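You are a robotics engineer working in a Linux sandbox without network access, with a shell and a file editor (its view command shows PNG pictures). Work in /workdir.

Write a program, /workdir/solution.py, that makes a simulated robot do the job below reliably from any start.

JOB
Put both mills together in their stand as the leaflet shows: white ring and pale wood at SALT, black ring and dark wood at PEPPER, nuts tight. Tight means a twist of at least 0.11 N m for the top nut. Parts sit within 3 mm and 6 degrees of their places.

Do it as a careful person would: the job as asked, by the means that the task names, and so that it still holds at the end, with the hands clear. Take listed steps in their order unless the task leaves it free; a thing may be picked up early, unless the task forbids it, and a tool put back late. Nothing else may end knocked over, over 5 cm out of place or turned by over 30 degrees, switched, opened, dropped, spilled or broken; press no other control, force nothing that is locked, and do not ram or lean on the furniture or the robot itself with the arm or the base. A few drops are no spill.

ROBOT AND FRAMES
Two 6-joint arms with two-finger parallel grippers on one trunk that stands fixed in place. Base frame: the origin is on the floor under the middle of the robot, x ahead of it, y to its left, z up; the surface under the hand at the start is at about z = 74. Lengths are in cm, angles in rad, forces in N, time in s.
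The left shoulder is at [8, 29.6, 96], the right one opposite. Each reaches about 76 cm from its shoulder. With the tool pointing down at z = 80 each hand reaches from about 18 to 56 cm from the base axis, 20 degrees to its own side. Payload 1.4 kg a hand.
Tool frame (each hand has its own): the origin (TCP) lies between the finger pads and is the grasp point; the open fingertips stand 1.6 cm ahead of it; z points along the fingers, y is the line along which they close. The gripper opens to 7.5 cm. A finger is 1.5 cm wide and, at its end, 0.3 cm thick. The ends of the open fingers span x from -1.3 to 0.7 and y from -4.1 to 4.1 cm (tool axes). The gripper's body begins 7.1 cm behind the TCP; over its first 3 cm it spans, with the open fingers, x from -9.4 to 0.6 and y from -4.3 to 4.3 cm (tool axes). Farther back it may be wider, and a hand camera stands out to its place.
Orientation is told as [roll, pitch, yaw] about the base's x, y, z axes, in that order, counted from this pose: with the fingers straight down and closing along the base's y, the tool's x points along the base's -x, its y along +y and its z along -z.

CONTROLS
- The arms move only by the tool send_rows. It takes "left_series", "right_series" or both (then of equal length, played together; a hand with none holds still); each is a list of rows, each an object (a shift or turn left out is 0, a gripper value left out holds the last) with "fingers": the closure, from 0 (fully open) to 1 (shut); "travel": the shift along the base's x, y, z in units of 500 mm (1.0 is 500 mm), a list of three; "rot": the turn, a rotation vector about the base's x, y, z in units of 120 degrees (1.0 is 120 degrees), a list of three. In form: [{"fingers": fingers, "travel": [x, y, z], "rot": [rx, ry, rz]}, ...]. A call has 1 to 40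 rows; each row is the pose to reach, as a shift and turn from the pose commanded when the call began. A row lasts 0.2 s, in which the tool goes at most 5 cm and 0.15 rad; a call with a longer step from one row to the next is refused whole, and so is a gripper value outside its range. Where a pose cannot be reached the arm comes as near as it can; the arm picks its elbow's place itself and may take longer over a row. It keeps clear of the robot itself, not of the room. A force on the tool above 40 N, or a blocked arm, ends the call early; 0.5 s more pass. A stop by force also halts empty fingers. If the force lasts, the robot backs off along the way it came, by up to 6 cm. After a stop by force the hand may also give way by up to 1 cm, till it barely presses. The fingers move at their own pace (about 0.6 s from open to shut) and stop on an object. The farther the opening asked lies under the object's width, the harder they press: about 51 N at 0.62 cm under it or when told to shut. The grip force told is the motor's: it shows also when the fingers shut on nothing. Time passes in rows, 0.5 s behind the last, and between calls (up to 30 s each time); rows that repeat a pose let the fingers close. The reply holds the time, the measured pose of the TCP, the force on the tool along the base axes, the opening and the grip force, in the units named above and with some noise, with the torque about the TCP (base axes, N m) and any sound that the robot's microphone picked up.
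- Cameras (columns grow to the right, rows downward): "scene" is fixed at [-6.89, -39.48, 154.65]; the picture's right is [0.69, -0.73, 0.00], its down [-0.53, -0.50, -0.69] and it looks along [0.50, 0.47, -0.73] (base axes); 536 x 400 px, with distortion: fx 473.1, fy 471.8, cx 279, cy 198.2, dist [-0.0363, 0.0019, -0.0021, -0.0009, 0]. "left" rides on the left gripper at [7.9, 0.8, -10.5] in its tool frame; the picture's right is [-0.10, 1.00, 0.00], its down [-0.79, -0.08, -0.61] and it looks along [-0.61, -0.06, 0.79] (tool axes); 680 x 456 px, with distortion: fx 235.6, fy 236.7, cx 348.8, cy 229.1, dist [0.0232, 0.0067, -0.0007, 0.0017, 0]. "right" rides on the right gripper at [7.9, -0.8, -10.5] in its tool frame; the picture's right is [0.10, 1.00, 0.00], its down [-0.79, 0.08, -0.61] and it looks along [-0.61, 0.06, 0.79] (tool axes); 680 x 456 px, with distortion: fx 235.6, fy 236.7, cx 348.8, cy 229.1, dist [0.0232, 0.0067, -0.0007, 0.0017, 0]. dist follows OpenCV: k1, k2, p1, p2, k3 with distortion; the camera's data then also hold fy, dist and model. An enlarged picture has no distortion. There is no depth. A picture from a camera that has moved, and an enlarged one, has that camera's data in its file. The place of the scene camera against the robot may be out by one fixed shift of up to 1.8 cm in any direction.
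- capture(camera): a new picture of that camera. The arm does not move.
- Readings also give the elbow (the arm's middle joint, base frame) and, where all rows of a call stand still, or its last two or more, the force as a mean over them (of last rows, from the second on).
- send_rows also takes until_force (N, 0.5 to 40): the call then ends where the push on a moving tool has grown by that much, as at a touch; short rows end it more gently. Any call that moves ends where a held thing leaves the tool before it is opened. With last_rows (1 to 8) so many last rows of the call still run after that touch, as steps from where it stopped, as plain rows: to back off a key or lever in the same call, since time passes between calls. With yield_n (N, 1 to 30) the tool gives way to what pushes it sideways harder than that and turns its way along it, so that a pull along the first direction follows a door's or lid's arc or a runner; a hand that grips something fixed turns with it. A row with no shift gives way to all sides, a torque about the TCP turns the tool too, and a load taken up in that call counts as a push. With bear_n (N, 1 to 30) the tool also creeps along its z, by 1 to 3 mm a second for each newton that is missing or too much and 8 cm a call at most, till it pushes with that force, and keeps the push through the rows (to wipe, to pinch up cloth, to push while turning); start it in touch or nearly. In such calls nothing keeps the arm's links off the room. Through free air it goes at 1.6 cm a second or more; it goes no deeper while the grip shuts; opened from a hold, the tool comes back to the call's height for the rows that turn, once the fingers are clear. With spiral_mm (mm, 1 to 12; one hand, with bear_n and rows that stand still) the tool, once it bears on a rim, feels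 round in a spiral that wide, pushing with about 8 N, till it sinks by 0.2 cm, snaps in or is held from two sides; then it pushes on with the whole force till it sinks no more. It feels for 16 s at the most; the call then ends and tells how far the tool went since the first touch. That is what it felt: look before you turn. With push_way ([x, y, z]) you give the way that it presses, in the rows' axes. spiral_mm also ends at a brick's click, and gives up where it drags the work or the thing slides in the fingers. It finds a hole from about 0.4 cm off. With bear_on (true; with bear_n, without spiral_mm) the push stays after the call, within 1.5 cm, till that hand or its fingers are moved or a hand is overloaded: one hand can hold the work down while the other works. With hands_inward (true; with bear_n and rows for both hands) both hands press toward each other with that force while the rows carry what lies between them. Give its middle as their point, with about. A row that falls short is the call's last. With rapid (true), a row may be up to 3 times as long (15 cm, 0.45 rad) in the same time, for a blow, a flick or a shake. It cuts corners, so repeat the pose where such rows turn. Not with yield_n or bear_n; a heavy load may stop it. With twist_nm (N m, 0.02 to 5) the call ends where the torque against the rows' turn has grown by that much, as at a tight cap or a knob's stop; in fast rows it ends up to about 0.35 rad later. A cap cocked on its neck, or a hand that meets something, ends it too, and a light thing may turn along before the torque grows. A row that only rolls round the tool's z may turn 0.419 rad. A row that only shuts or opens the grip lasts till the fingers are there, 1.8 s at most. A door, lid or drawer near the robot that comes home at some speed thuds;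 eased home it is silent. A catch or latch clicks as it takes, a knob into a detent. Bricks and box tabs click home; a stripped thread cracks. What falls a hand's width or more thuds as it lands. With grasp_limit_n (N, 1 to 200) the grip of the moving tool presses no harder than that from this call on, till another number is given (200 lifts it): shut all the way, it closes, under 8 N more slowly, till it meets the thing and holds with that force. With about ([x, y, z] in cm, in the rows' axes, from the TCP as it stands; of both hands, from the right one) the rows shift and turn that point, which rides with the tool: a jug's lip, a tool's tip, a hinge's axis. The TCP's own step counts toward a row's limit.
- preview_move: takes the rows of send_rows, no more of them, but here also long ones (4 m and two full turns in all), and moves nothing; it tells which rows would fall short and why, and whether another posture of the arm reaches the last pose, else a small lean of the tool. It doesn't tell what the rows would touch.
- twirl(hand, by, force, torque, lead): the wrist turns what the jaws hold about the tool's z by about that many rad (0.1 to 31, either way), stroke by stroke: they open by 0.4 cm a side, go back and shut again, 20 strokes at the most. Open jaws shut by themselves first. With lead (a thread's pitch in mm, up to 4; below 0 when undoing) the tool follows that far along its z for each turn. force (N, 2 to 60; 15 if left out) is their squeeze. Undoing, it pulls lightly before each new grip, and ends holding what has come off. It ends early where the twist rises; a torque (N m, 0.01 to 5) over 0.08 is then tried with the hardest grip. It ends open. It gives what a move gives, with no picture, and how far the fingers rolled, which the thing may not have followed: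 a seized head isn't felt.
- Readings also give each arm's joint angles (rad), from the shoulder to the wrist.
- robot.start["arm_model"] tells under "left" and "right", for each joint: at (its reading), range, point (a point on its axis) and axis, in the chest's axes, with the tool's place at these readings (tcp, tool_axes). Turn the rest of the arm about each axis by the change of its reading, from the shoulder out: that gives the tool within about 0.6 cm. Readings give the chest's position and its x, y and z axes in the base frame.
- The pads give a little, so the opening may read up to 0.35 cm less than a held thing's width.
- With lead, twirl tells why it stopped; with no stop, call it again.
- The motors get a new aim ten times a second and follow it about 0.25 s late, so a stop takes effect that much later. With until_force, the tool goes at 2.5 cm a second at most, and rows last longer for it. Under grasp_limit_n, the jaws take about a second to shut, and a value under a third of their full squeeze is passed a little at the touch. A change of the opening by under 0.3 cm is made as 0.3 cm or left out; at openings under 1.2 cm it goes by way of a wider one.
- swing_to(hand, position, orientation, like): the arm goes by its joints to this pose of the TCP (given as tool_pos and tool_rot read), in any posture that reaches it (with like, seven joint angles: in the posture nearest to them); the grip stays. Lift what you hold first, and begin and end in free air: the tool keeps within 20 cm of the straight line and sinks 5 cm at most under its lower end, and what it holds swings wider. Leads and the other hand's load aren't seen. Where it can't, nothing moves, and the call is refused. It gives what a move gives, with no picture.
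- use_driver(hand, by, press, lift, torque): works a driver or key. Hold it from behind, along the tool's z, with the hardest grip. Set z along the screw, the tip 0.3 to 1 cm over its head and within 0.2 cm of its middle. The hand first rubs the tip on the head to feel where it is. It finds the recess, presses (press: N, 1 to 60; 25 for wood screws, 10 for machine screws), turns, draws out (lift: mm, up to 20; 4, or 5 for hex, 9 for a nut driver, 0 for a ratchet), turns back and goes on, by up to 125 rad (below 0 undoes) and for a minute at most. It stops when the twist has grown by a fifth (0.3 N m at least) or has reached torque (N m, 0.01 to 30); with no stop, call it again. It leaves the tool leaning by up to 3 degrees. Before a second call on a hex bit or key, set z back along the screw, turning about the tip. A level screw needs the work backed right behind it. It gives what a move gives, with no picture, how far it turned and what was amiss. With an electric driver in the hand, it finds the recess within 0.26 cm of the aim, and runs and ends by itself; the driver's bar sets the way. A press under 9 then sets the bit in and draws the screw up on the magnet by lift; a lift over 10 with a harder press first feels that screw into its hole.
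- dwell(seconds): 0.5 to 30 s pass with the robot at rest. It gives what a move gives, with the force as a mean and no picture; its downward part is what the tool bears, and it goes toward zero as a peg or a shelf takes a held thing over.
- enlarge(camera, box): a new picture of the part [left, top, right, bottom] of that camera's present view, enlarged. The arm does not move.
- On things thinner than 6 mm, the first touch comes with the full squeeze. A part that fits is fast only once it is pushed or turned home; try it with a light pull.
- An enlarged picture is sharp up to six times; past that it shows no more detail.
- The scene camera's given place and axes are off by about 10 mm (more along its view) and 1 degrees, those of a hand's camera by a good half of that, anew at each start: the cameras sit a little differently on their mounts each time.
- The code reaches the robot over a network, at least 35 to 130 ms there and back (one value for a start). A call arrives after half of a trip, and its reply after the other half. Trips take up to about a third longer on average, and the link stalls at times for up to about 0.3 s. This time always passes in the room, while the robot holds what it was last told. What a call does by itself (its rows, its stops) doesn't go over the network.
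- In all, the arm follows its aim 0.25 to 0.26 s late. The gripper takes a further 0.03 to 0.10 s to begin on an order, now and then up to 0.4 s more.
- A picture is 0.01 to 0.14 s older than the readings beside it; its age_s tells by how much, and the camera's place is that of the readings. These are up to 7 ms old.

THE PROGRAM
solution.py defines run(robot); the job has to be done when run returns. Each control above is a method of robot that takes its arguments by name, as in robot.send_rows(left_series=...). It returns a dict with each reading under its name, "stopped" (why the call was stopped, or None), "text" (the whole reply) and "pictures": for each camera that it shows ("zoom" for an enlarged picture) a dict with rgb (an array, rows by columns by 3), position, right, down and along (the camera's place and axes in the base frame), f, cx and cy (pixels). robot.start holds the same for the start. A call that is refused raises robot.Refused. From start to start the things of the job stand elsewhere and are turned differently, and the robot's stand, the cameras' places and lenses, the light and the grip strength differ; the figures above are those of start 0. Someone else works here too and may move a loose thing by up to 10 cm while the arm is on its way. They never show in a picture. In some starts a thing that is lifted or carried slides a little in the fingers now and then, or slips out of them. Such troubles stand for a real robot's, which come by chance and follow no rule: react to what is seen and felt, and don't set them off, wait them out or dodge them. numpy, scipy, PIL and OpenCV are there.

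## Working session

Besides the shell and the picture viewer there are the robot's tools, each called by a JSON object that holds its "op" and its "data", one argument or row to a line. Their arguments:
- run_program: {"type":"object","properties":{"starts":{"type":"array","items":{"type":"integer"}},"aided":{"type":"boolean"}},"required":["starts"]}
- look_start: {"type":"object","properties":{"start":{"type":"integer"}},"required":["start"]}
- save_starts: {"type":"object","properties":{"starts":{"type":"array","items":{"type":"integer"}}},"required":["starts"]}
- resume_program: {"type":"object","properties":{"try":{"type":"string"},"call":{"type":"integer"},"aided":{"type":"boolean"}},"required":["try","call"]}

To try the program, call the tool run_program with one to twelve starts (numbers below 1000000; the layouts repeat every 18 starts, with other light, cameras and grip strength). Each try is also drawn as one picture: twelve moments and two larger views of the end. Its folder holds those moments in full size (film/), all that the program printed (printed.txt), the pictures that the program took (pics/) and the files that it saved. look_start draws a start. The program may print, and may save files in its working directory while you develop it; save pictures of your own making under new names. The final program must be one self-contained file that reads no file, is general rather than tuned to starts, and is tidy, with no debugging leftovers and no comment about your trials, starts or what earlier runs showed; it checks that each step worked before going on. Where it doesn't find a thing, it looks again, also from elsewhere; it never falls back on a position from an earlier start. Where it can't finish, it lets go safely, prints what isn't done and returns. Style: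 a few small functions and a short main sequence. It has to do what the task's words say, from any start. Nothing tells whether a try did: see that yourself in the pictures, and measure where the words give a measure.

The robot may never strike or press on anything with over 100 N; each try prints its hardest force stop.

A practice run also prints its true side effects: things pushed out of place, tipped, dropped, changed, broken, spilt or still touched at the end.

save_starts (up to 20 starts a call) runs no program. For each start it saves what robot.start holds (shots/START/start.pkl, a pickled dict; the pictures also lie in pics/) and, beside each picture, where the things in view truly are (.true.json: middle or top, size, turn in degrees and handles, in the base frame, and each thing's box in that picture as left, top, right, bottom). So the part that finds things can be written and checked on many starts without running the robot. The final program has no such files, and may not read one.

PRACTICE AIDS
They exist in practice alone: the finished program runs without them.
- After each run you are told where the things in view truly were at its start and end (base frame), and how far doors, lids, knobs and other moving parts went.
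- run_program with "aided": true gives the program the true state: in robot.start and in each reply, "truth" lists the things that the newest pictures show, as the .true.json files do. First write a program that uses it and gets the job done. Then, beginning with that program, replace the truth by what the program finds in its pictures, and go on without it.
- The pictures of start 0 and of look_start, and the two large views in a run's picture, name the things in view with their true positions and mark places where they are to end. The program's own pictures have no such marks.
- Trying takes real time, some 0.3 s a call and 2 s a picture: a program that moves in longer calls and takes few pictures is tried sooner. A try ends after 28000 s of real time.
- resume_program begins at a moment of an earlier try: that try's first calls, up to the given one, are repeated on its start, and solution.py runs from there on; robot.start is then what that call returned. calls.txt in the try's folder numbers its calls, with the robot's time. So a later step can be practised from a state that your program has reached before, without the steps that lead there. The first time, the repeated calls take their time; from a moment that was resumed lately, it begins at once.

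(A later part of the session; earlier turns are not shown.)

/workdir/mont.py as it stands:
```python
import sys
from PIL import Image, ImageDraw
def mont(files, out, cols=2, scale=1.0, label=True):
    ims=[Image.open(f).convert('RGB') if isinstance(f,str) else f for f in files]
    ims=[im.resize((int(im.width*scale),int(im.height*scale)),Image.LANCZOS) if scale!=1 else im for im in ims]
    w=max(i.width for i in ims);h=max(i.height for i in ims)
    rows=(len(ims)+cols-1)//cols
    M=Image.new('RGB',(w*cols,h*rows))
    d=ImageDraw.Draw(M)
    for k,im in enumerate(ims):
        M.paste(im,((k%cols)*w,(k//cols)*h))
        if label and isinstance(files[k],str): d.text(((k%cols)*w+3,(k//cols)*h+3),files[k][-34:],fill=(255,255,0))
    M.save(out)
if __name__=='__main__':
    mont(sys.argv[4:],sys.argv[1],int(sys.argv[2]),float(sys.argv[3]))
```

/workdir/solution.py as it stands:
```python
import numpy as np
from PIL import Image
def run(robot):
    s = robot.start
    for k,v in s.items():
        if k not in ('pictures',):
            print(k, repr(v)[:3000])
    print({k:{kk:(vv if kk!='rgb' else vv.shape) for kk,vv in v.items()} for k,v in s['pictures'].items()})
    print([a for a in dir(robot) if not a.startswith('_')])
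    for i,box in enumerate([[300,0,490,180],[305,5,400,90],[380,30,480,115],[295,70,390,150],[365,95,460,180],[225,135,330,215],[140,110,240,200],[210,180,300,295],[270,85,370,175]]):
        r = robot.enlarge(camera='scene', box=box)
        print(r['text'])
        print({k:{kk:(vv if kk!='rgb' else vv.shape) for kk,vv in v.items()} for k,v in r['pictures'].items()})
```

View /workdir/tmp/a.png

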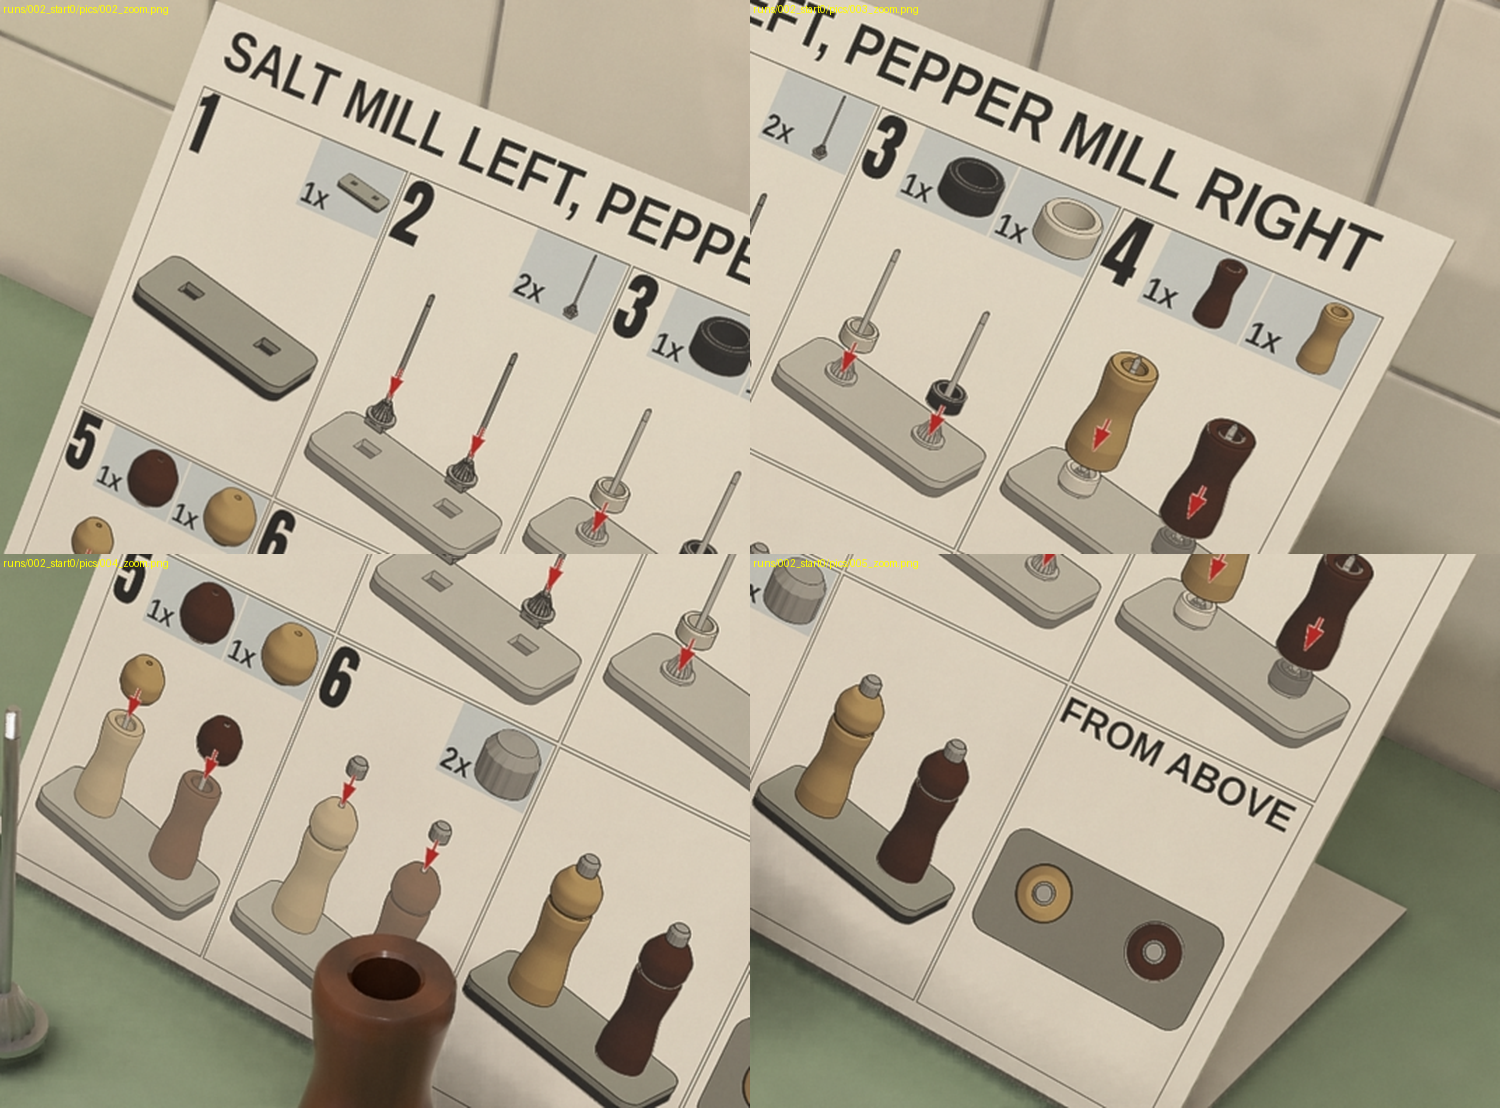

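View /workdir/tmp/b.png

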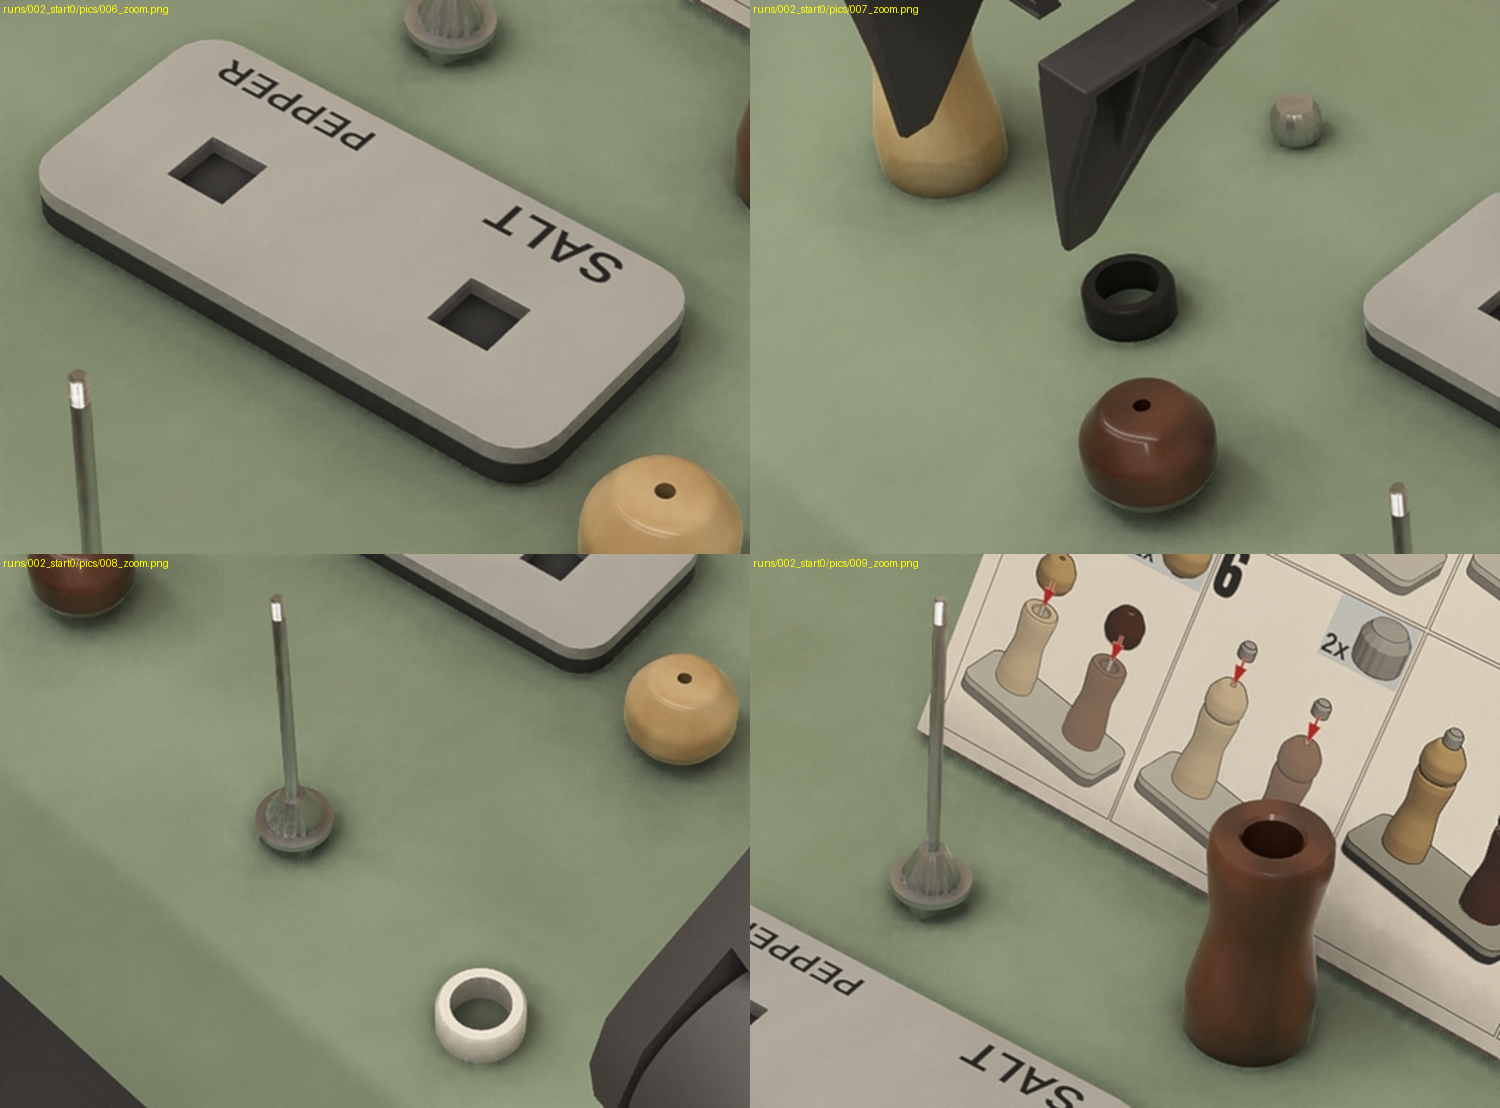

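```bash
cd /workdir; python3 mont.py tmp/a.png 3 1.0 shots/[0-8]/pics/000_scene.png; python3 mont.py tmp/b.png 3 1.0 shots/9/pics/000_scene.png shots/1[0-7]/pics/000_scene.png
python3 - <<'EOF'
import json,pickle
for s in range(18):
    T={}
    for c in ['scene','left','right']:
        for t in json.load(open(f'/workdir/shots/{s}/pics/000_{c}.true.json'))['things']:
            T[(t['name'],tuple(t['centre']))]=t
    d=pickle.load(open(f'/workdir/shots/{s}/start.pkl','rb'))
    print(s,len(T),'L',d['left_tool_pos'],'R',d['right_tool_pos'],'chest',d['chest position'],'cam',d['pictures']['scene']['position'],d['pictures']['scene']['f'],d['pictures']['left']['f'], d['pictures']['left']['rgb'].shape)
    print('   ',' | '.join(f"{t['name'].split()[-1]} {t['centre'][0]:.0f},{t['centre'][1]:.0f}"+(f" yaw{t['yaw']} z{t['foot_top_z']} {t['size']}" if 'stand' in t['name'] else '') for t in T.values()))
    print('   ',sorted(set((t['name'],tuple(t['size']),t['tilt']) for t in T.values())))
EOF
```

```text
0 11 L [31.04, 24.22, 96.19] R [29.12, -41.34, 99.2] chest [0.0, 0.0, 96.0] cam [ -6.89 -39.48 154.65] 473.1 235.6 (456, 680, 3)
    stand 54,17 yaw95.0 z[74.0, 76.0] [22.4, 10.4, 2.0] | spindle 34,10 | ring 32,-4 | barrel 44,49 | head 50,1 | spindle 66,24 | ring 43,36 | barrel 69,9 | head 37,28 | nut 55,40 | nut 52,-22
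    [('grinding ring', (3.8, 3.8, 1.6), 0), ('mill barrel', (5.4, 5.4, 9.8), 0), ('mill head', (5.2, 5.2, 4.4), 0), ('mill spindle', (3.5, 3.5, 15.2), 0), ('mill stand', (22.4, 10.4, 2.0), 0), ('top nut', (2.2, 2.1, 1.8), 0)]
1 11 L [25.76, 47.18, 100.6] R [30.4, -13.45, 100.51] chest [-0.01, 0.02, 96.0] cam [ 17.75  96.2  172.81] 525.2 235.6 (456, 680, 3)
    stand 50,6 yaw1.0 z[74.0, 76.0] [22.4, 10.4, 2.0] | spindle 72,25 | ring 50,-10 | barrel 65,46 | head 45,-26 | spindle 68,13 | ring 58,17 | barrel 71,-27 | head 48,28 | nut 55,36 | nut 61,-8
    [('grinding ring', (3.8, 3.8, 1.6), 0), ('mill barrel', (5.4, 5.4, 9.8), 0), ('mill head', (5.2, 5.2, 4.4), 0), ('mill spindle', (3.5, 3.5, 15.2), 0), ('mill stand', (22.4, 10.4, 2.0), 0), ('top nut', (2.2, 2.1, 1.8), 0)]
2 11 L [26.19, 46.63, 96.06] R [31.77, -10.46, 96.27] chest [0.0, -0.01, 96.0] cam [ 32.85  63.8  164.61] 421.6 235.6 (456, 680, 3)
    stand 40,6 yaw-13.0 z[74.0, 76.0] [22.4, 10.4, 2.0] | spindle 69,30 | ring 39,-8 | barrel 41,51 | head 36,-20 | spindle 59,-20 | ring 32,19 | barrel 62,9 | head 58,30 | nut 71,38 | nut 56,-30
    [('grinding ring', (3.8, 3.8, 1.6), 0), ('mill barrel', (5.4, 5.4, 9.8), 0), ('mill head', (5.2, 5.2, 4.4), 0), ('mill spindle', (3.5, 3.5, 15.2), 0), ('mill stand', (22.4, 10.4, 2.0), 0), ('top nut', (2.2, 2.1, 1.8), 0)]
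3 11 L [22.91, 50.01, 98.12] R [26.91, -3.91, 96.31] chest [0.01, -0.01, 96.02] cam [ 47.91  81.44 146.44] 461.2 235.6 (456, 680, 3)
    stand 55,17 yaw-11.0 z[74.0, 76.0] [22.4, 10.4, 2.0] | spindle 34,48 | ring 34,4 | barrel 70,32 | head 51,-11 | spindle 39,12 | ring 37,21 | barrel 50,4 | head 39,30 | nut 54,30 | nut 62,-15
    [('grinding ring', (3.8, 3.8, 1.6), 0), ('mill barrel', (5.4, 5.4, 9.8), 0), ('mill head', (5.2, 5.2, 4.4), 0), ('mill spindle', (3.5, 3.5, 15.2), 0), ('mill stand', (22.4, 10.4, 2.0), 0), ('top nut', (2.2, 2.1, 1.8), 0)]
4 11 L [25.24, 47.72, 99.41] R [31.21, -11.35, 96.12] chest [-0.0, 0.01, 96.01] cam [ 15.27  92.16 183.61] 525.2 235.6 (456, 680, 3)
    stand 57,6 yaw-90.0 z[74.0, 76.0] [22.4, 10.4, 2.0] | spindle 43,36 | ring 44,-11 | barrel 67,34 | head 76,-32 | spindle 45,-26 | ring 49,33 | barrel 41,14 | head 50,51 | nut 59,20 | nut 53,-26
    [('grinding ring', (3.8, 3.8, 1.6), 0), ('mill barrel', (5.4, 5.4, 9.8), 0), ('mill head', (5.2, 5.2, 4.4), 0), ('mill spindle', (3.5, 3.5, 15.2), 0), ('mill stand', (22.4, 10.4, 2.0), 0), ('top nut', (2.2, 2.1, 1.8), 0)]
5 11 L [34.02, 20.06, 96.27] R [27.32, -44.74, 96.05] chest [0.02, -0.01, 96.0] cam [ 29.48 -50.73 164.73] 443.1 235.6 (456, 680, 3)
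    stand 46,6 yaw168.0 z[74.0, 76.0] [22.4, 10.4, 2.0] | spindle 62,-6 | ring 30,-3 | barrel 50,40 | head 65,9 | spindle 64,-17 | ring 29,12 | barrel 49,-11 | head 50,30 | nut 60,32 | nut 48,-36
    [('grinding ring', (3.8, 3.8, 1.6), 0), ('mill barrel', (5.4, 5.4, 9.8), 0), ('mill head', (5.2, 5.2, 4.4), 0), ('mill spindle', (3.5, 3.5, 15.2), 0), ('mill stand', (22.4, 10.4, 2.0), 0), ('top nut', (2.2, 2.1, 1.8), 0)]
6 11 L [34.59, 19.19, 96.28] R [26.44, -46.28, 96.03] chest [0.0, -0.01, 95.99] cam [ 21.28 -60.56 156.15] 394.7 235.6 (456, 680, 3)
    stand 53,4 yaw9.0 z[74.0, 76.0] [22.4, 10.4, 2.0] | spindle 67,-10 | ring 29,2 | barrel 50,43 | head 64,-35 | spindle 33,11 | ring 49,20 | barrel 64,-22 | head 40,21 | nut 59,34 | nut 53,-13
    [('grinding ring', (3.8, 3.8, 1.6), 0), ('mill barrel', (5.4, 5.4, 9.8), 0), ('mill head', (5.2, 5.2, 4.4), 0), ('mill spindle', (3.5, 3.5, 15.2), 0), ('mill stand', (22.4, 10.4, 2.0), 0), ('top nut', (2.2, 2.1, 1.8), 0)]
7 11 L [25.74, 47.03, 95.96] R [31.69, -10.33, 96.14] chest [-0.0, 0.01, 96.0] cam [ 27.59  61.35 158.78] 430.7 235.6 (456, 680, 3)
    stand 55,6 yaw-93.0 z[74.0, 76.0] [22.4, 10.4, 2.0] | spindle 39,12 | ring 31,-11 | barrel 67,17 | head 51,-32 | spindle 30,-21 | ring 52,24 | barrel 68,-4 | head 50,35 | nut 68,24 | nut 59,-18
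    [('grinding ring', (3.8, 3.8, 1.6), 0), ('mill barrel', (5.4, 5.4, 9.8), 0), ('mill head', (5.2, 5.2, 4.4), 0), ('mill spindle', (3.5, 3.5, 15.2), 0), ('mill stand', (22.4, 10.4, 2.0), 0), ('top nut', (2.2, 2.1, 1.8), 0)]
8 11 L [23.51, 49.53, 96.18] R [28.63, -42.88, 99.19] chest [-0.0, 0.0, 96.01] cam [ 28.99  -5.67 186.33] 476.7 235.6 (456, 680, 3)
    stand 54,2 yaw-41.0 z[74.0, 76.0] [22.4, 10.4, 2.0] | spindle 49,18 | ring 35,-3 | barrel 54,26 | head 34,13 | spindle 64,26 | ring 27,17 | barrel 54,-32 | head 43,37 | nut 70,39 | nut 59,-19
    [('grinding ring', (3.8, 3.8, 1.6), 0), ('mill barrel', (5.4, 5.4, 9.8), 0), ('mill head', (5.2, 5.2, 4.4), 0), ('mill spindle', (3.5, 3.5, 15.2), 0), ('mill stand', (22.4, 10.4, 2.0), 0), ('top nut', (2.2, 2.1, 1.8), 0)]
9 11 L [33.92, 27.83, 96.1] R [29.51, -41.11, 95.98] chest [-0.0, -0.0, 96.0] cam [ -1.86 140.58 181.25] 525.2 235.6 (456, 680, 3)
    stand 50,11 yaw-89.0 z[74.0, 76.0] [22.4, 10.4, 2.0] | spindle 36,27 | ring 42,-8 | barrel 64,11 | head 68,-7 | spindle 53,-12 | ring 56,33 | barrel 36,19 | head 44,50 | nut 45,26 | nut 70,3
    [('grinding ring', (3.8, 3.8, 1.6), 0), ('mill barrel', (5.4, 5.4, 9.8), 0), ('mill head', (5.2, 5.2, 4.4), 0), ('mill spindle', (3.5, 3.5, 15.2), 0), ('mill stand', (22.4, 10.4, 2.0), 0), ('top nut', (2.2, 2.1, 1.8), 0)]
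10 11 L [25.23, 30.33, 98.62] R [30.86, -37.69, 96.02] chest [-0.01, -0.0, 95.99] cam [ 12.27 -47.42 161.44] 388.2 235.6 (456, 680, 3)
    stand 52,20 yaw-81.0 z[74.0, 76.0] [22.4, 10.4, 2.0] | spindle 64,29 | ring 32,22 | barrel 59,54 | head 47,-8 | spindle 34,13 | ring 32,31 | barrel 57,-7 | head 45,43 | nut 61,44 | nut 64,2
    [('grinding ring', (3.8, 3.8, 1.6), 0), ('mill barrel', (5.4, 5.4, 9.8), 0), ('mill head', (5.2, 5.2, 4.4), 0), ('mill spindle', (3.5, 3.5, 15.2), 0), ('mill stand', (22.4, 10.4, 2.0), 0), ('top nut', (2.2, 2.1, 1.8), 0)]
11 11 L [34.22, 20.06, 96.2] R [28.1, -43.35, 95.99] chest [-0.01, -0.01, 96.0] cam [  6.77 -45.8  169.6 ] 525.2 235.6 (456, 680, 3)
    stand 56,13 yaw-101.0 z[74.0, 76.0] [22.4, 10.4, 2.0] | spindle 68,9 | ring 48,-14 | barrel 39,13 | head 56,-12 | spindle 68,-8 | ring 58,30 | barrel 43,-25 | head 36,41 | nut 80,32 | nut 56,-22
    [('grinding ring', (3.8, 3.8, 1.6), 0), ('mill barrel', (5.4, 5.4, 9.8), 0), ('mill head', (5.2, 5.2, 4.4), 0), ('mill spindle', (3.5, 3.5, 15.2), 0), ('mill stand', (22.4, 10.4, 2.0), 0), ('top nut', (2.2, 2.1, 1.8), 0)]
12 11 L [31.96, 8.46, 96.32] R [24.74, -48.46, 96.1] chest [-0.02, -0.01, 95.98] cam [ 18.48 -59.56 162.52] 413.1 235.6 (456, 680, 3)
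    stand 45,-4 yaw-1.0 z[74.0, 76.0] [22.4, 10.4, 2.0] | spindle 39,19 | ring 45,-22 | barrel 66,10 | head 69,-14 | spindle 47,-32 | ring 33,9 | barrel 60,-17 | head 59,42 | nut 51,22 | nut 57,-40
    [('grinding ring', (3.8, 3.8, 1.6), 0), ('mill barrel', (5.4, 5.4, 9.8), 0), ('mill head', (5.2, 5.2, 4.4), 0), ('mill spindle', (3.5, 3.5, 15.2), 0), ('mill stand', (22.4, 10.4, 2.0), 0), ('top nut', (2.2, 2.1, 1.8), 0)]
13 12 L [27.01, -3.04, 96.44] R [33.32, -37.66, 96.22] chest [-0.0, 0.01, 95.99] cam [ 75.68  38.22 140.77] 442.7 235.6 (456, 680, 3)
    stand 46,-23 yaw125.0 z[74.0, 76.0] [22.4, 10.4, 2.0] | spindle 40,-34 | ring 28,-17 | barrel 67,-18 | head 42,-49 | spindle 23,-45 | ring 47,2 | barrel 14,-57 | head 57,-9 | nut 78,-18 | nut 47,-63 | leaflet 74,-50
    [('grinding ring', (3.8, 3.8, 1.6), 0), ('mill barrel', (5.4, 5.4, 9.8), 0), ('mill barrel', (5.4, 5.4, 9.8), 92), ('mill head', (5.2, 5.2, 4.4), 0), ('mill spindle', (3.5, 3.5, 15.2), 0), ('mill stand', (22.4, 10.4, 2.0), 0), ('mills leaflet', (42.0, 19.3, 26.5), 0), ('top nut', (2.2, 2.1, 1.8), 0)]
14 11 L [25.89, 46.82, 96.03] R [30.03, -14.57, 96.26] chest [0.0, 0.02, 96.0] cam [ 25.22 -38.41 158.02] 409.3 235.6 (456, 680, 3)
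    stand 60,4 yaw-93.0 z[74.0, 76.0] [22.4, 10.4, 2.0] | spindle 50,36 | ring 46,-8 | barrel 58,31 | head 37,-24 | spindle 38,10 | ring 44,22 | barrel 54,-22 | head 34,19 | nut 46,30 | nut 74,-7
    [('grinding ring', (3.8, 3.8, 1.6), 0), ('mill barrel', (5.4, 5.4, 9.8), 0), ('mill head', (5.2, 5.2, 4.4), 0), ('mill spindle', (3.5, 3.5, 15.2), 0), ('mill stand', (22.4, 10.4, 2.0), 0), ('top nut', (2.2, 2.1, 1.8), 0)]
15 11 L [26.25, 46.41, 96.09] R [26.33, -46.29, 96.05] chest [0.0, 0.01, 96.0] cam [ 16.08  62.02 161.51] 444.6 235.6 (456, 680, 3)
    stand 50,3 yaw173.0 z[74.0, 76.0] [22.4, 10.4, 2.0] | spindle 53,25 | ring 43,-12 | barrel 67,21 | head 64,-8 | spindle 42,-29 | ring 30,11 | barrel 72,-34 | head 50,18 | nut 68,41 | nut 52,-14
    [('grinding ring', (3.8, 3.8, 1.6), 0), ('mill barrel', (5.4, 5.4, 9.8), 0), ('mill head', (5.2, 5.2, 4.4), 0), ('mill spindle', (3.5, 3.5, 15.2), 0), ('mill stand', (22.4, 10.4, 2.0), 0), ('top nut', (2.2, 2.1, 1.8), 0)]
16 11 L [30.53, 13.18, 98.7] R [25.23, -47.55, 98.6] chest [-0.0, -0.0, 96.0] cam [-21.55  54.55 188.51] 525.2 235.6 (456, 680, 3)
    stand 53,-3 yaw-7.0 z[74.0, 76.0] [22.4, 10.4, 2.0] | spindle 49,16 | ring 30,-12 | barrel 62,13 | head 52,-28 | spindle 45,-45 | ring 37,16 | barrel 55,-19 | head 37,42 | nut 57,28 | nut 45,-31
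    [('grinding ring', (3.8, 3.8, 1.6), 0), ('mill barrel', (5.4, 5.4, 9.8), 0), ('mill head', (5.2, 5.2, 4.4), 0), ('mill spindle', (3.5, 3.5, 15.2), 0), ('mill stand', (22.4, 10.4, 2.0), 0), ('top nut', (2.2, 2.1, 1.8), 0)]
17 11 L [28.82, 42.34, 96.05] R [31.93, -23.2, 96.24] chest [0.0, 0.0, 95.99] cam [ 24.5   23.19 173.94] 423.7 235.6 (456, 680, 3)
    stand 50,-7 yaw5.0 z[74.0, 76.0] [22.4, 10.4, 2.0] | spindle 51,29 | ring 33,-20 | barrel 48,39 | head 46,-21 | spindle 58,6 | ring 46,7 | barrel 60,-28 | head 67,4 | nut 40,12 | nut 54,-19
    [('grinding ring', (3.8, 3.8, 1.6), 0), ('mill barrel', (5.4, 5.4, 9.8), 0), ('mill head', (5.2, 5.2, 4.4), 0), ('mill spindle', (3.5, 3.5, 15.2), 0), ('mill stand', (22.4, 10.4, 2.0), 0), ('top nut', (2.2, 2.1, 1.8), 0)]
```

View /workdir/tmp/a.png

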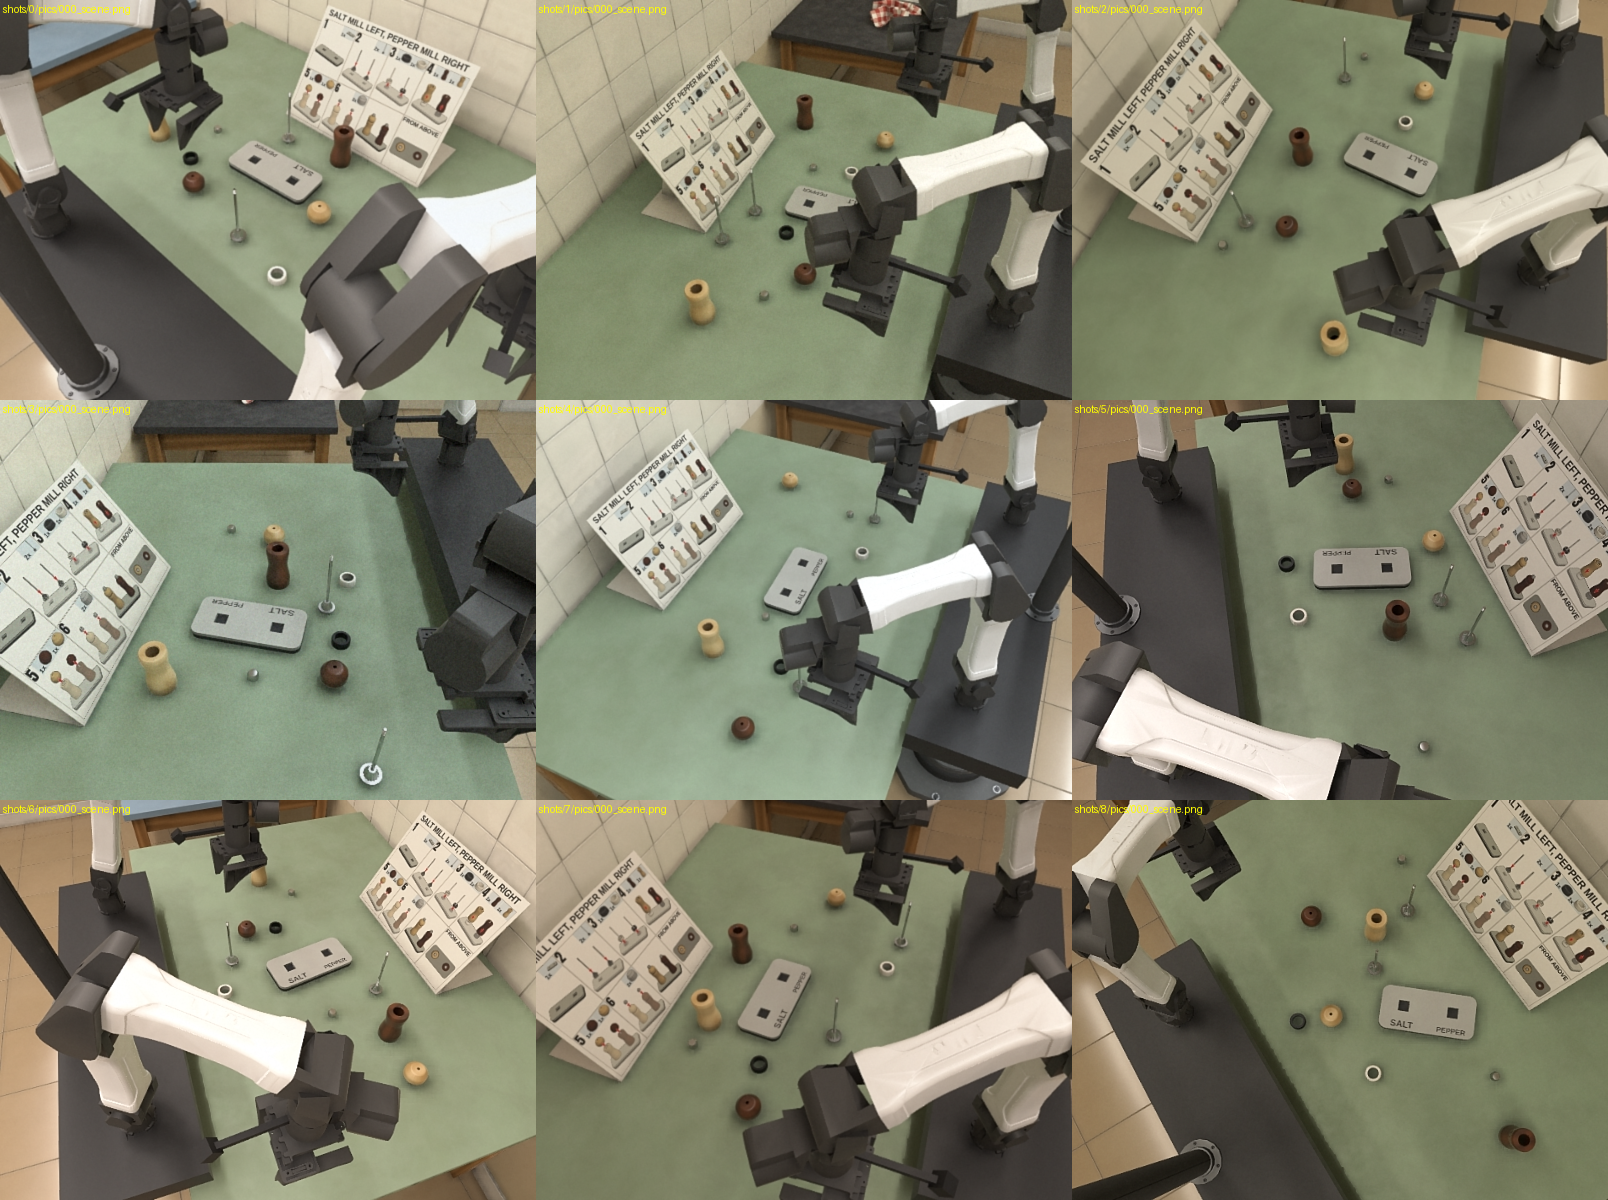

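View /workdir/tmp/b.png

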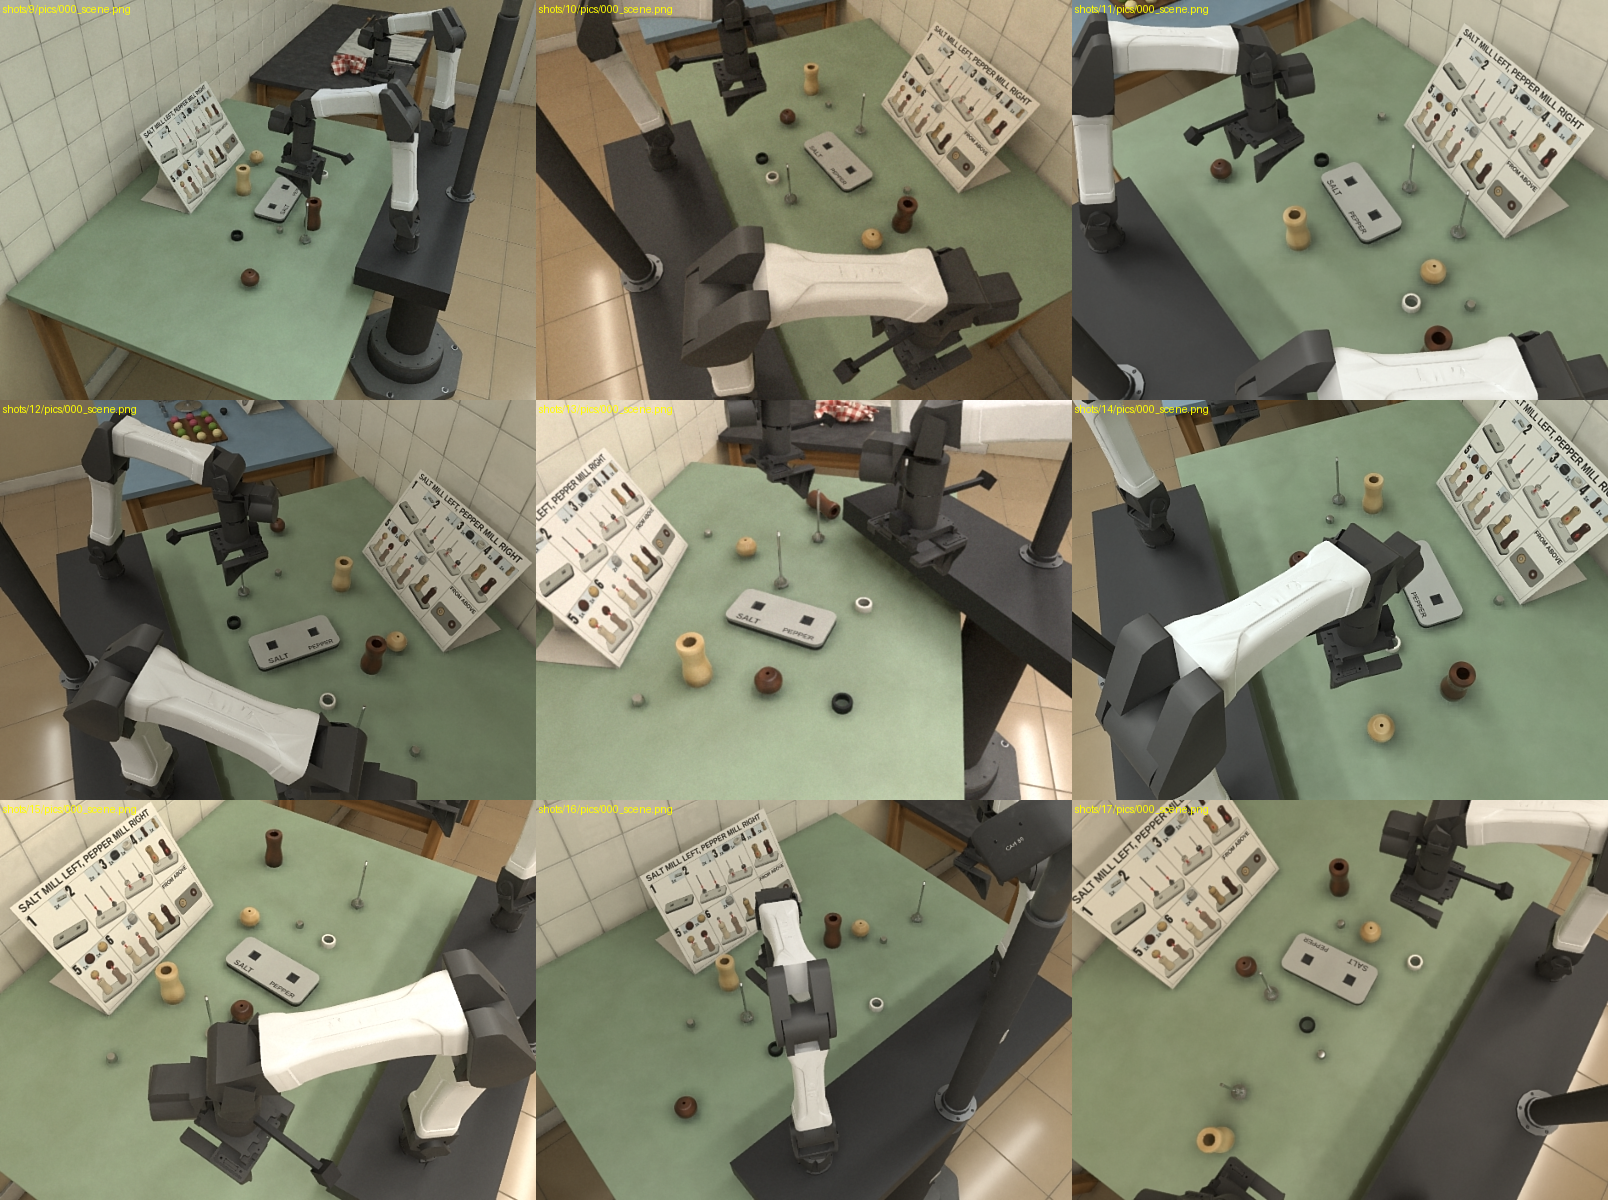

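```bash
cd /workdir; mkdir -p dev; cat > dev/kin.py <<'EOF'
import numpy as np
from scipy.spatial.transform import Rotation as Rot
DOWN = np.diag([-1.0, 1.0, -1.0])
def rx(a): return Rot.from_rotvec([a,0,0]).as_matrix()
def ry(a): return Rot.from_rotvec([0,a,0]).as_matrix()
def rz(a): return Rot.from_rotvec([0,0,a]).as_matrix()
def att(heading, tilt): return rz(heading) @ ry(-tilt) @ DOWN
AX={'left':np.array([6.,30.,96.]),'right':np.array([6.,-30.,96.])}
L1,L2,BEND,L3,L4,OFF=26.40,25.22,0.2402,7.39,16.64,4.39
def ik(hand,p,R):
    """returns (heading, q2, q4, q5, yaw, roll), margin"""
    w6=np.asarray(p)+R@np.array([-OFF,0,-L4])-AX[hand]
    h=np.arctan2(w6[1],w6[0])
    M=rz(-h)@R@DOWN   # = Ry(b) Rx(a) Rz(c)
    b,a,c=Rot.from_matrix(M).as_euler('YXZ')
    r=np.hypot(w6[0],w6[1])-2+L3*np.sin(b); z=w6[2]+L3*np.cos(b)
    d=np.hypot(r,z)
    if d>=L1+L2: return None,d
    e=np.arccos((d*d-L1*L1-L2*L2)/(2*L1*L2))
    q2=np.arctan2(r,z)-np.arctan2(L2*np.sin(e),L1+L2*np.cos(e))
    q4=e+BEND
    q5=np.pi+b-q2-q4
    return np.array([h,q2,q4,q5,a,c]),d
def ok(hand,p,R,m=0.05,dm=0.3):
    q,d=ik(hand,p,R)
    if q is None or d>L1+L2-dm: return False
    return -1.536+m<q[1]<2.059-m and q[2]<3.054-m and abs(q[3])<1.536-m and abs(q[4])<1.536-m and abs(q[5])<2.059-m
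if __name__=='__main__':
    print(ik('left',[31.04,24.22,96.19],rx(-0.005)@DOWN))
    print(ik('right',[29.12,-41.34,99.2],ry(0.011)@rx(-0.009)@DOWN))
    np.set_printoptions(linewidth=200)
    for z in [75.5,80,86,92,98,102]:
        print('z',z)
        for hd in [0,30,60,90,110]:
            row=[]
            for t in [-60,-45,-37,-20,-10,0,10,20,30,40,45,50,60,70]:
                rs=[r for r in np.arange(10,80,0.5) if ok('left',[6+r,30,z],att(np.radians(hd),np.radians(t)))]
                row.append(f"{t}:{min(rs):.0f}-{max(rs):.0f}" if rs else f"{t}:--")
            print('  hd',hd,' '.join(row))
EOF
python3 dev/kin.py
```

```text
(array([-0.19120645,  0.10743935,  1.78405576,  1.24914732, -0.00490888,
        0.19120878]), np.float64(36.99835870315664))
(array([-0.38402333,  0.10304034,  1.67147356,  1.37390569, -0.01246563,
        0.38403027]), np.float64(38.96404685705505))
z 75.5
  hd 0 -60:10-20 -45:10-27 -37:10-31 -20:10-40 -10:10-44 0:10-48 10:11-53 20:16-57 30:20-61 40:24-65 45:26-67 50:28-68 60:33-72 70:43-74
  hd 30 -60:10-22 -45:10-29 -37:10-34 -20:10-42 -10:10-46 0:10-49 10:11-53 20:15-56 30:18-60 40:22-64 45:23-65 50:24-66 60:26-69 70:36-71
  hd 60 -60:10-28 -45:10-36 -37:10-40 -20:10-46 -10:10-48 0:10-50 10:11-53 20:13-55 30:14-57 40:12-58 45:12-60 50:14-60 60:18-62 70:22-64
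  hd 90 -60:10-45 -45:10-48 -37:10-50 -20:10-52 -10:10-52 0:10-53 10:11-53 20:10-53 30:12-52 40:20-52 45:26-51 50:33-50 60:-- 70:--
  hd 110 -60:10-56 -45:10-56 -37:10-56 -20:10-56 -10:12-56 0:12-54 10:12-53 20:22-52 30:-- 40:-- 45:-- 50:-- 60:-- 70:--
z 80
  hd 0 -60:10-18 -45:10-25 -37:10-30 -20:10-38 -10:10-44 0:10-48 10:10-52 20:12-56 30:18-61 40:22-65 45:25-67 50:27-68 60:30-72 70:38-74
  hd 30 -60:10-20 -45:10-28 -37:10-32 -20:10-40 -10:10-45 0:10-48 10:10-52 20:11-56 30:15-60 40:20-63 45:22-65 50:24-66 60:27-70 70:29-72
  hd 60 -60:10-26 -45:10-35 -37:10-38 -20:10-45 -10:10-48 0:10-50 10:10-52 20:10-54 30:10-56 40:10-58 45:12-59 50:14-60 60:18-62 70:22-64
  hd 90 -60:10-44 -45:10-48 -37:10-50 -20:10-52 -10:10-52 0:10-52 10:10-52 20:10-52 30:12-52 40:20-51 45:26-50 50:33-50 60:-- 70:--
  hd 110 -60:10-57 -45:10-57 -37:10-57 -20:10-56 -10:10-55 0:10-54 10:10-52 20:22-50 30:-- 40:-- 45:-- 50:-- 60:-- 70:--
z 86
  hd 0 -60:10-14 -45:10-20 -37:10-25 -20:10-35 -10:10-41 0:10-46 10:10-51 20:10-55 30:10-60 40:12-64 45:14-66 50:22-68 60:28-72 70:33-74
  hd 30 -60:10-16 -45:10-23 -37:10-27 -20:10-37 -10:10-42 0:10-47 10:10-51 20:10-54 30:10-58 40:10-62 45:10-64 50:10-66 60:12-69 70:15-72
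  hd 60 -60:10-22 -45:10-31 -37:10-35 -20:10-42 -10:10-46 0:10-48 10:10-51 20:10-53 30:10-55 40:10-57 45:12-58 50:14-59 60:18-61 70:22-64
  hd 90 -60:10-42 -45:10-47 -37:10-48 -20:10-50 -10:10-50 0:10-51 10:10-51 20:10-50 30:12-50 40:20-49 45:26-48 50:33-47 60:-- 70:--
  hd 110 -60:10-57 -45:10-56 -37:10-56 -20:10-55 -10:10-54 0:10-52 10:10-50 20:22-48 30:-- 40:-- 45:-- 50:-- 60:-- 70:--
z 92
  hd 0 -60:-- -45:10-11 -37:10-16 -20:10-29 -10:10-36 0:10-43 10:10-48 20:10-53 30:10-58 40:10-62 45:11-64 50:14-66 60:18-70 70:28-74
  hd 30 -60:-- -45:10-13 -37:10-18 -20:10-31 -10:10-38 0:10-44 10:10-48 20:10-52 30:10-56 40:10-60 45:10-62 50:11-64 60:13-68 70:15-71
  hd 60 -60:10-12 -45:10-22 -37:10-28 -20:10-38 -10:10-42 0:10-45 10:10-48 20:10-51 30:10-53 40:10-55 45:12-56 50:14-58 60:18-60 70:22-62
  hd 90 -60:10-36 -45:10-43 -37:10-45 -20:10-46 -10:10-47 0:10-48 10:10-48 20:10-47 30:12-46 40:20-44 45:26-43 50:33-40 60:-- 70:--
  hd 110 -60:10-56 -45:10-56 -37:10-54 -20:10-53 -10:10-51 0:10-49 10:10-46 20:22-42 30:-- 40:-- 45:-- 50:-- 60:-- 70:--
z 98
  hd 0 -60:-- -45:-- -37:-- -20:-- -10:12-26 0:10-36 10:10-44 20:10-50 30:10-55 40:10-60 45:10-62 50:10-64 60:14-68 70:19-72
  hd 30 -60:-- -45:-- -37:-- -20:-- -10:12-28 0:10-37 10:10-44 20:10-50 30:10-54 40:10-58 45:12-60 50:12-62 60:14-66 70:16-70
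  hd 60 -60:-- -45:-- -37:-- -20:17-24 -10:12-34 0:10-38 10:10-43 20:10-46 30:12-50 40:14-52 45:15-54 50:16-54 60:18-58 70:22-60
  hd 90 -60:-- -45:22-32 -37:18-37 -20:14-40 -10:12-40 0:12-41 10:13-40 20:15-40 30:19-38 40:28-30 45:-- 50:-- 60:-- 70:--
  hd 110 -60:18-55 -45:16-53 -37:14-52 -20:14-48 -10:13-46 0:14-42 10:16-38 20:22-30 30:-- 40:-- 45:-- 50:-- 60:-- 70:--
z 102
  hd 0 -60:-- -45:-- -37:-- -20:-- -10:-- 0:19-26 10:12-40 20:10-48 30:10-52 40:10-58 45:10-60 50:10-62 60:12-67 70:16-71
  hd 30 -60:-- -45:-- -37:-- -20:-- -10:-- 0:20-26 10:12-39 20:10-46 30:10-51 40:12-56 45:12-58 50:14-60 60:15-64 70:16-68
  hd 60 -60:-- -45:-- -37:-- -20:-- -10:-- 0:21-28 10:16-36 20:15-42 30:16-46 40:18-50 45:18-51 50:20-52 60:22-55 70:24-58
  hd 90 -60:-- -45:-- -37:-- -20:-- -10:24-29 0:23-30 10:-- 20:-- 30:-- 40:-- 45:-- 50:-- 60:-- 70:--
  hd 110 -60:24-54 -45:22-50 -37:20-48 -20:20-43 -10:20-38 0:24-32 10:-- 20:-- 30:-- 40:-- 45:-- 50:-- 60:-- 70:--/workdir/dev/kin.py:19: RuntimeWarning: invalid value encountered in arccos
  e=np.arccos((d*d-L1*L1-L2*L2)/(2*L1*L2))
```

```bash
cd /workdir; cat > dev/xlib.py <<'EOF'
import numpy as np, pickle, time
from scipy.spatial.transform import Rotation as Rot
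np.set_printoptions(precision=2, suppress=True, linewidth=200)
DOWN = np.diag([-1.0, 1.0, -1.0])
D=np.radians
def rx(a): return Rot.from_rotvec([a,0,0]).as_matrix()
def ry(a): return Rot.from_rotvec([0,a,0]).as_matrix()
def rz(a): return Rot.from_rotvec([0,0,a]).as_matrix()
def att(heading, tilt): return rz(heading) @ ry(-tilt) @ DOWN
def rv(R): return Rot.from_matrix(R).as_rotvec()
AX={'left':np.array([6.,30.,96.]),'right':np.array([6.,-30.,96.])}
def head(side,p): return np.arctan2(p[1]-AX[side][1],p[0]-AX[side][0])
class X:
    def __init__(s,robot):
        s.robot=robot; s.r=dict(robot.start); s.log=[]; s.truth=robot.start.get('truth')
    def note(s,kind,r,**kw):
        s.r.update({k:v for k,v in r.items() if k!='pictures'})
        e={k:v for k,v in s.r.items() if k not in('pictures','arm_model')}
        e['pics']={k:{a:b for a,b in v.items() if a!='rgb'} for k,v in r.get('pictures',{}).items()}
        e['kind']=kind; e.update(kw); s.log.append(e); return r
    def save(s): pickle.dump(s.log,open('log.pkl','wb'))
    def pose(s,h):
        return np.array(s.r[h+'_tool_pos']), Rot.from_euler('xyz',s.r[h+'_tool_rot']).as_matrix()@DOWN
    def show(s,h,tag=''):
        r=s.r; print(f"{tag:14s} t={r['clock']:.1f} p={r[h+'_tool_pos']} rot={np.degrees(r[h+'_tool_rot'])} F={r[h+'_ft_force']} T={r[h+'_ft_torque']} w={r[h+'_width']} g={r[h+'_gripper_force']} stop={r['stopped']}")
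    def rel(s,h,d=(0,0,0),w=(0,0,0),fingers=None,step=3.0,rstep=0.12,hold=0,**kw):
        d=np.array(d,float); w=np.array(w,float)
        n=max(1,int(np.ceil(max(np.linalg.norm(d)/step,np.linalg.norm(w)/rstep))))
        if n+hold>40:
            s.rel(h,d/2,w/2,fingers,step,rstep,0,**kw)
            if s.r['stopped']: return
            return s.rel(h,d/2,w/2,fingers,step,rstep,hold,**kw)
        rows=[dict(travel=list(d*k/n/50),rot=list(w*k/n/D(120))) for k in list(range(1,n+1))+[n]*hold]
        if fingers is not None:
            for r in rows: r['fingers']=fingers
        return s.note('rows',s.robot.send_rows(**{h+'_series':rows},**kw),d=d,w=w,hand=h)
    def go(s,h,p,R=None,n=1,tol=0.1,**kw):
        for i in range(n):
            p0,R0=s.pose(h)
            if R is None: R=R0
            d=np.array(p)-p0; w=rv(R@R0.T)
            if i and np.linalg.norm(d)<tol and np.linalg.norm(w)<0.01: break
            r=s.rel(h,d,w,**kw)
            if s.r['stopped']: break
        return r
    def grip(s,h,f,**kw): return s.rel(h,fingers=f,hold=3,**kw)
    def cap(s,c): return s.note('cap',s.robot.capture(camera=c),cam=c)['pictures'][c]
    def zoom(s,c,box): return s.note('zoom',s.robot.enlarge(camera=c,box=[float(b) for b in box]),cam=c,box=box)['pictures']['zoom']
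    def cam(s,h):
        p,R=s.pose(h); sg=1 if h=='left' else -1
        return dict(position=p+R@[7.9,0.8*sg,-10.5],right=R@[-0.1*sg,0.995,0],down=R@[-0.79,-0.08*sg,-0.61],along=R@[-0.61,-0.06*sg,0.79],f=235.6,cx=348.8,cy=229.1)
    def zoom_at(s,c,P,size):
        pic=s.robot.start['pictures']['scene'] if c=='scene' and 'scene' in s.robot.start['pictures'] else (s.cap('scene') if c=='scene' else s.cam(c))
        q=np.array(P)-pic['position']; z=q@pic['along']
        u=pic['cx']+pic['f']*(q@pic['right'])/z; v=pic['cy']+pic['f']*(q@pic['down'])/z
        a=pic['f']*size/z/2; W,H=(536,400) if c=='scene' else (680,456)
        return s.zoom(c,[max(0,u-a*W/H),max(0,v-a),min(W,u+a*W/H),min(H,v+a)])
EOF
cat > mk.sh <<'EOF'
#!/bin/bash
cat dev/xlib.py "$1" > solution.py
EOF
chmod +x mk.sh
cat > dev/e1.py <<'EOF'
def run(robot):
    x=X(robot); t0=time.time()
    L,Rr='left','right'
    x.show(L,'start')
    # left: view stand from above
    r=x.go(L,[50,20,98],att(D(-15),D(10))); x.show(L,'a'); print(r['text']); print(r['pictures'].keys())
    x.go(L,[50,20,98],att(D(-15),D(10))); x.show(L,'a2')
    x.go(L,[50,20,98],att(D(-15),D(10))); x.show(L,'a3')
    x.go(L,[50,20,98],att(D(-15),D(10))); x.show(L,'a4')
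    x.cap(L)
    x.go(L,[46,22,92],att(D(-15),D(-10)),n=3); x.show(L,'b')
    x.cap(L)
    x.zoom_at(L,[54,17.4,76],20)
    # right: view spindle from low
    x.go(Rr,[32,-20,96],att(D(50),D(30)),n=2); x.show(Rr,'c')
    x.cap(Rr)
    x.zoom_at(Rr,[42,22,100],28)
    x.go(Rr,[30,-10,82],att(D(70),D(38)),n=2); x.show(Rr,'d')
    x.cap(Rr)
    x.zoom_at(Rr,[34.2,9.6,76],8)
    x.zoom_at(Rr,[34.2,9.6,88],8)
    x.zoom_at(Rr,[34.2,9.6,82],20)
    x.zoom_at(Rr,[32.5,-3.5,74.8],6)
    x.zoom_at(Rr,[50.2,0.6,76.2],8)
    x.zoom_at(Rr,[42,22,100],28)
    for k in range(8):
        x.rel(Rr,[0.1,0,0]); x.show(Rr,'+x0.1')
    for k in range(10):
        x.rel(Rr,[-0.1,0,0]); x.show(Rr,'-x0.1')
    for k in range(8):
        x.rel(Rr,[0,0,0.1]); x.show(Rr,'+z0.1')
    for k in range(10):
        x.rel(Rr,[0,0,-0.1]); x.show(Rr,'-z0.1')
    x.save(); print('real',time.time()-t0)
EOF
./mk.sh dev/e1.py
```

```text
(no output)
```

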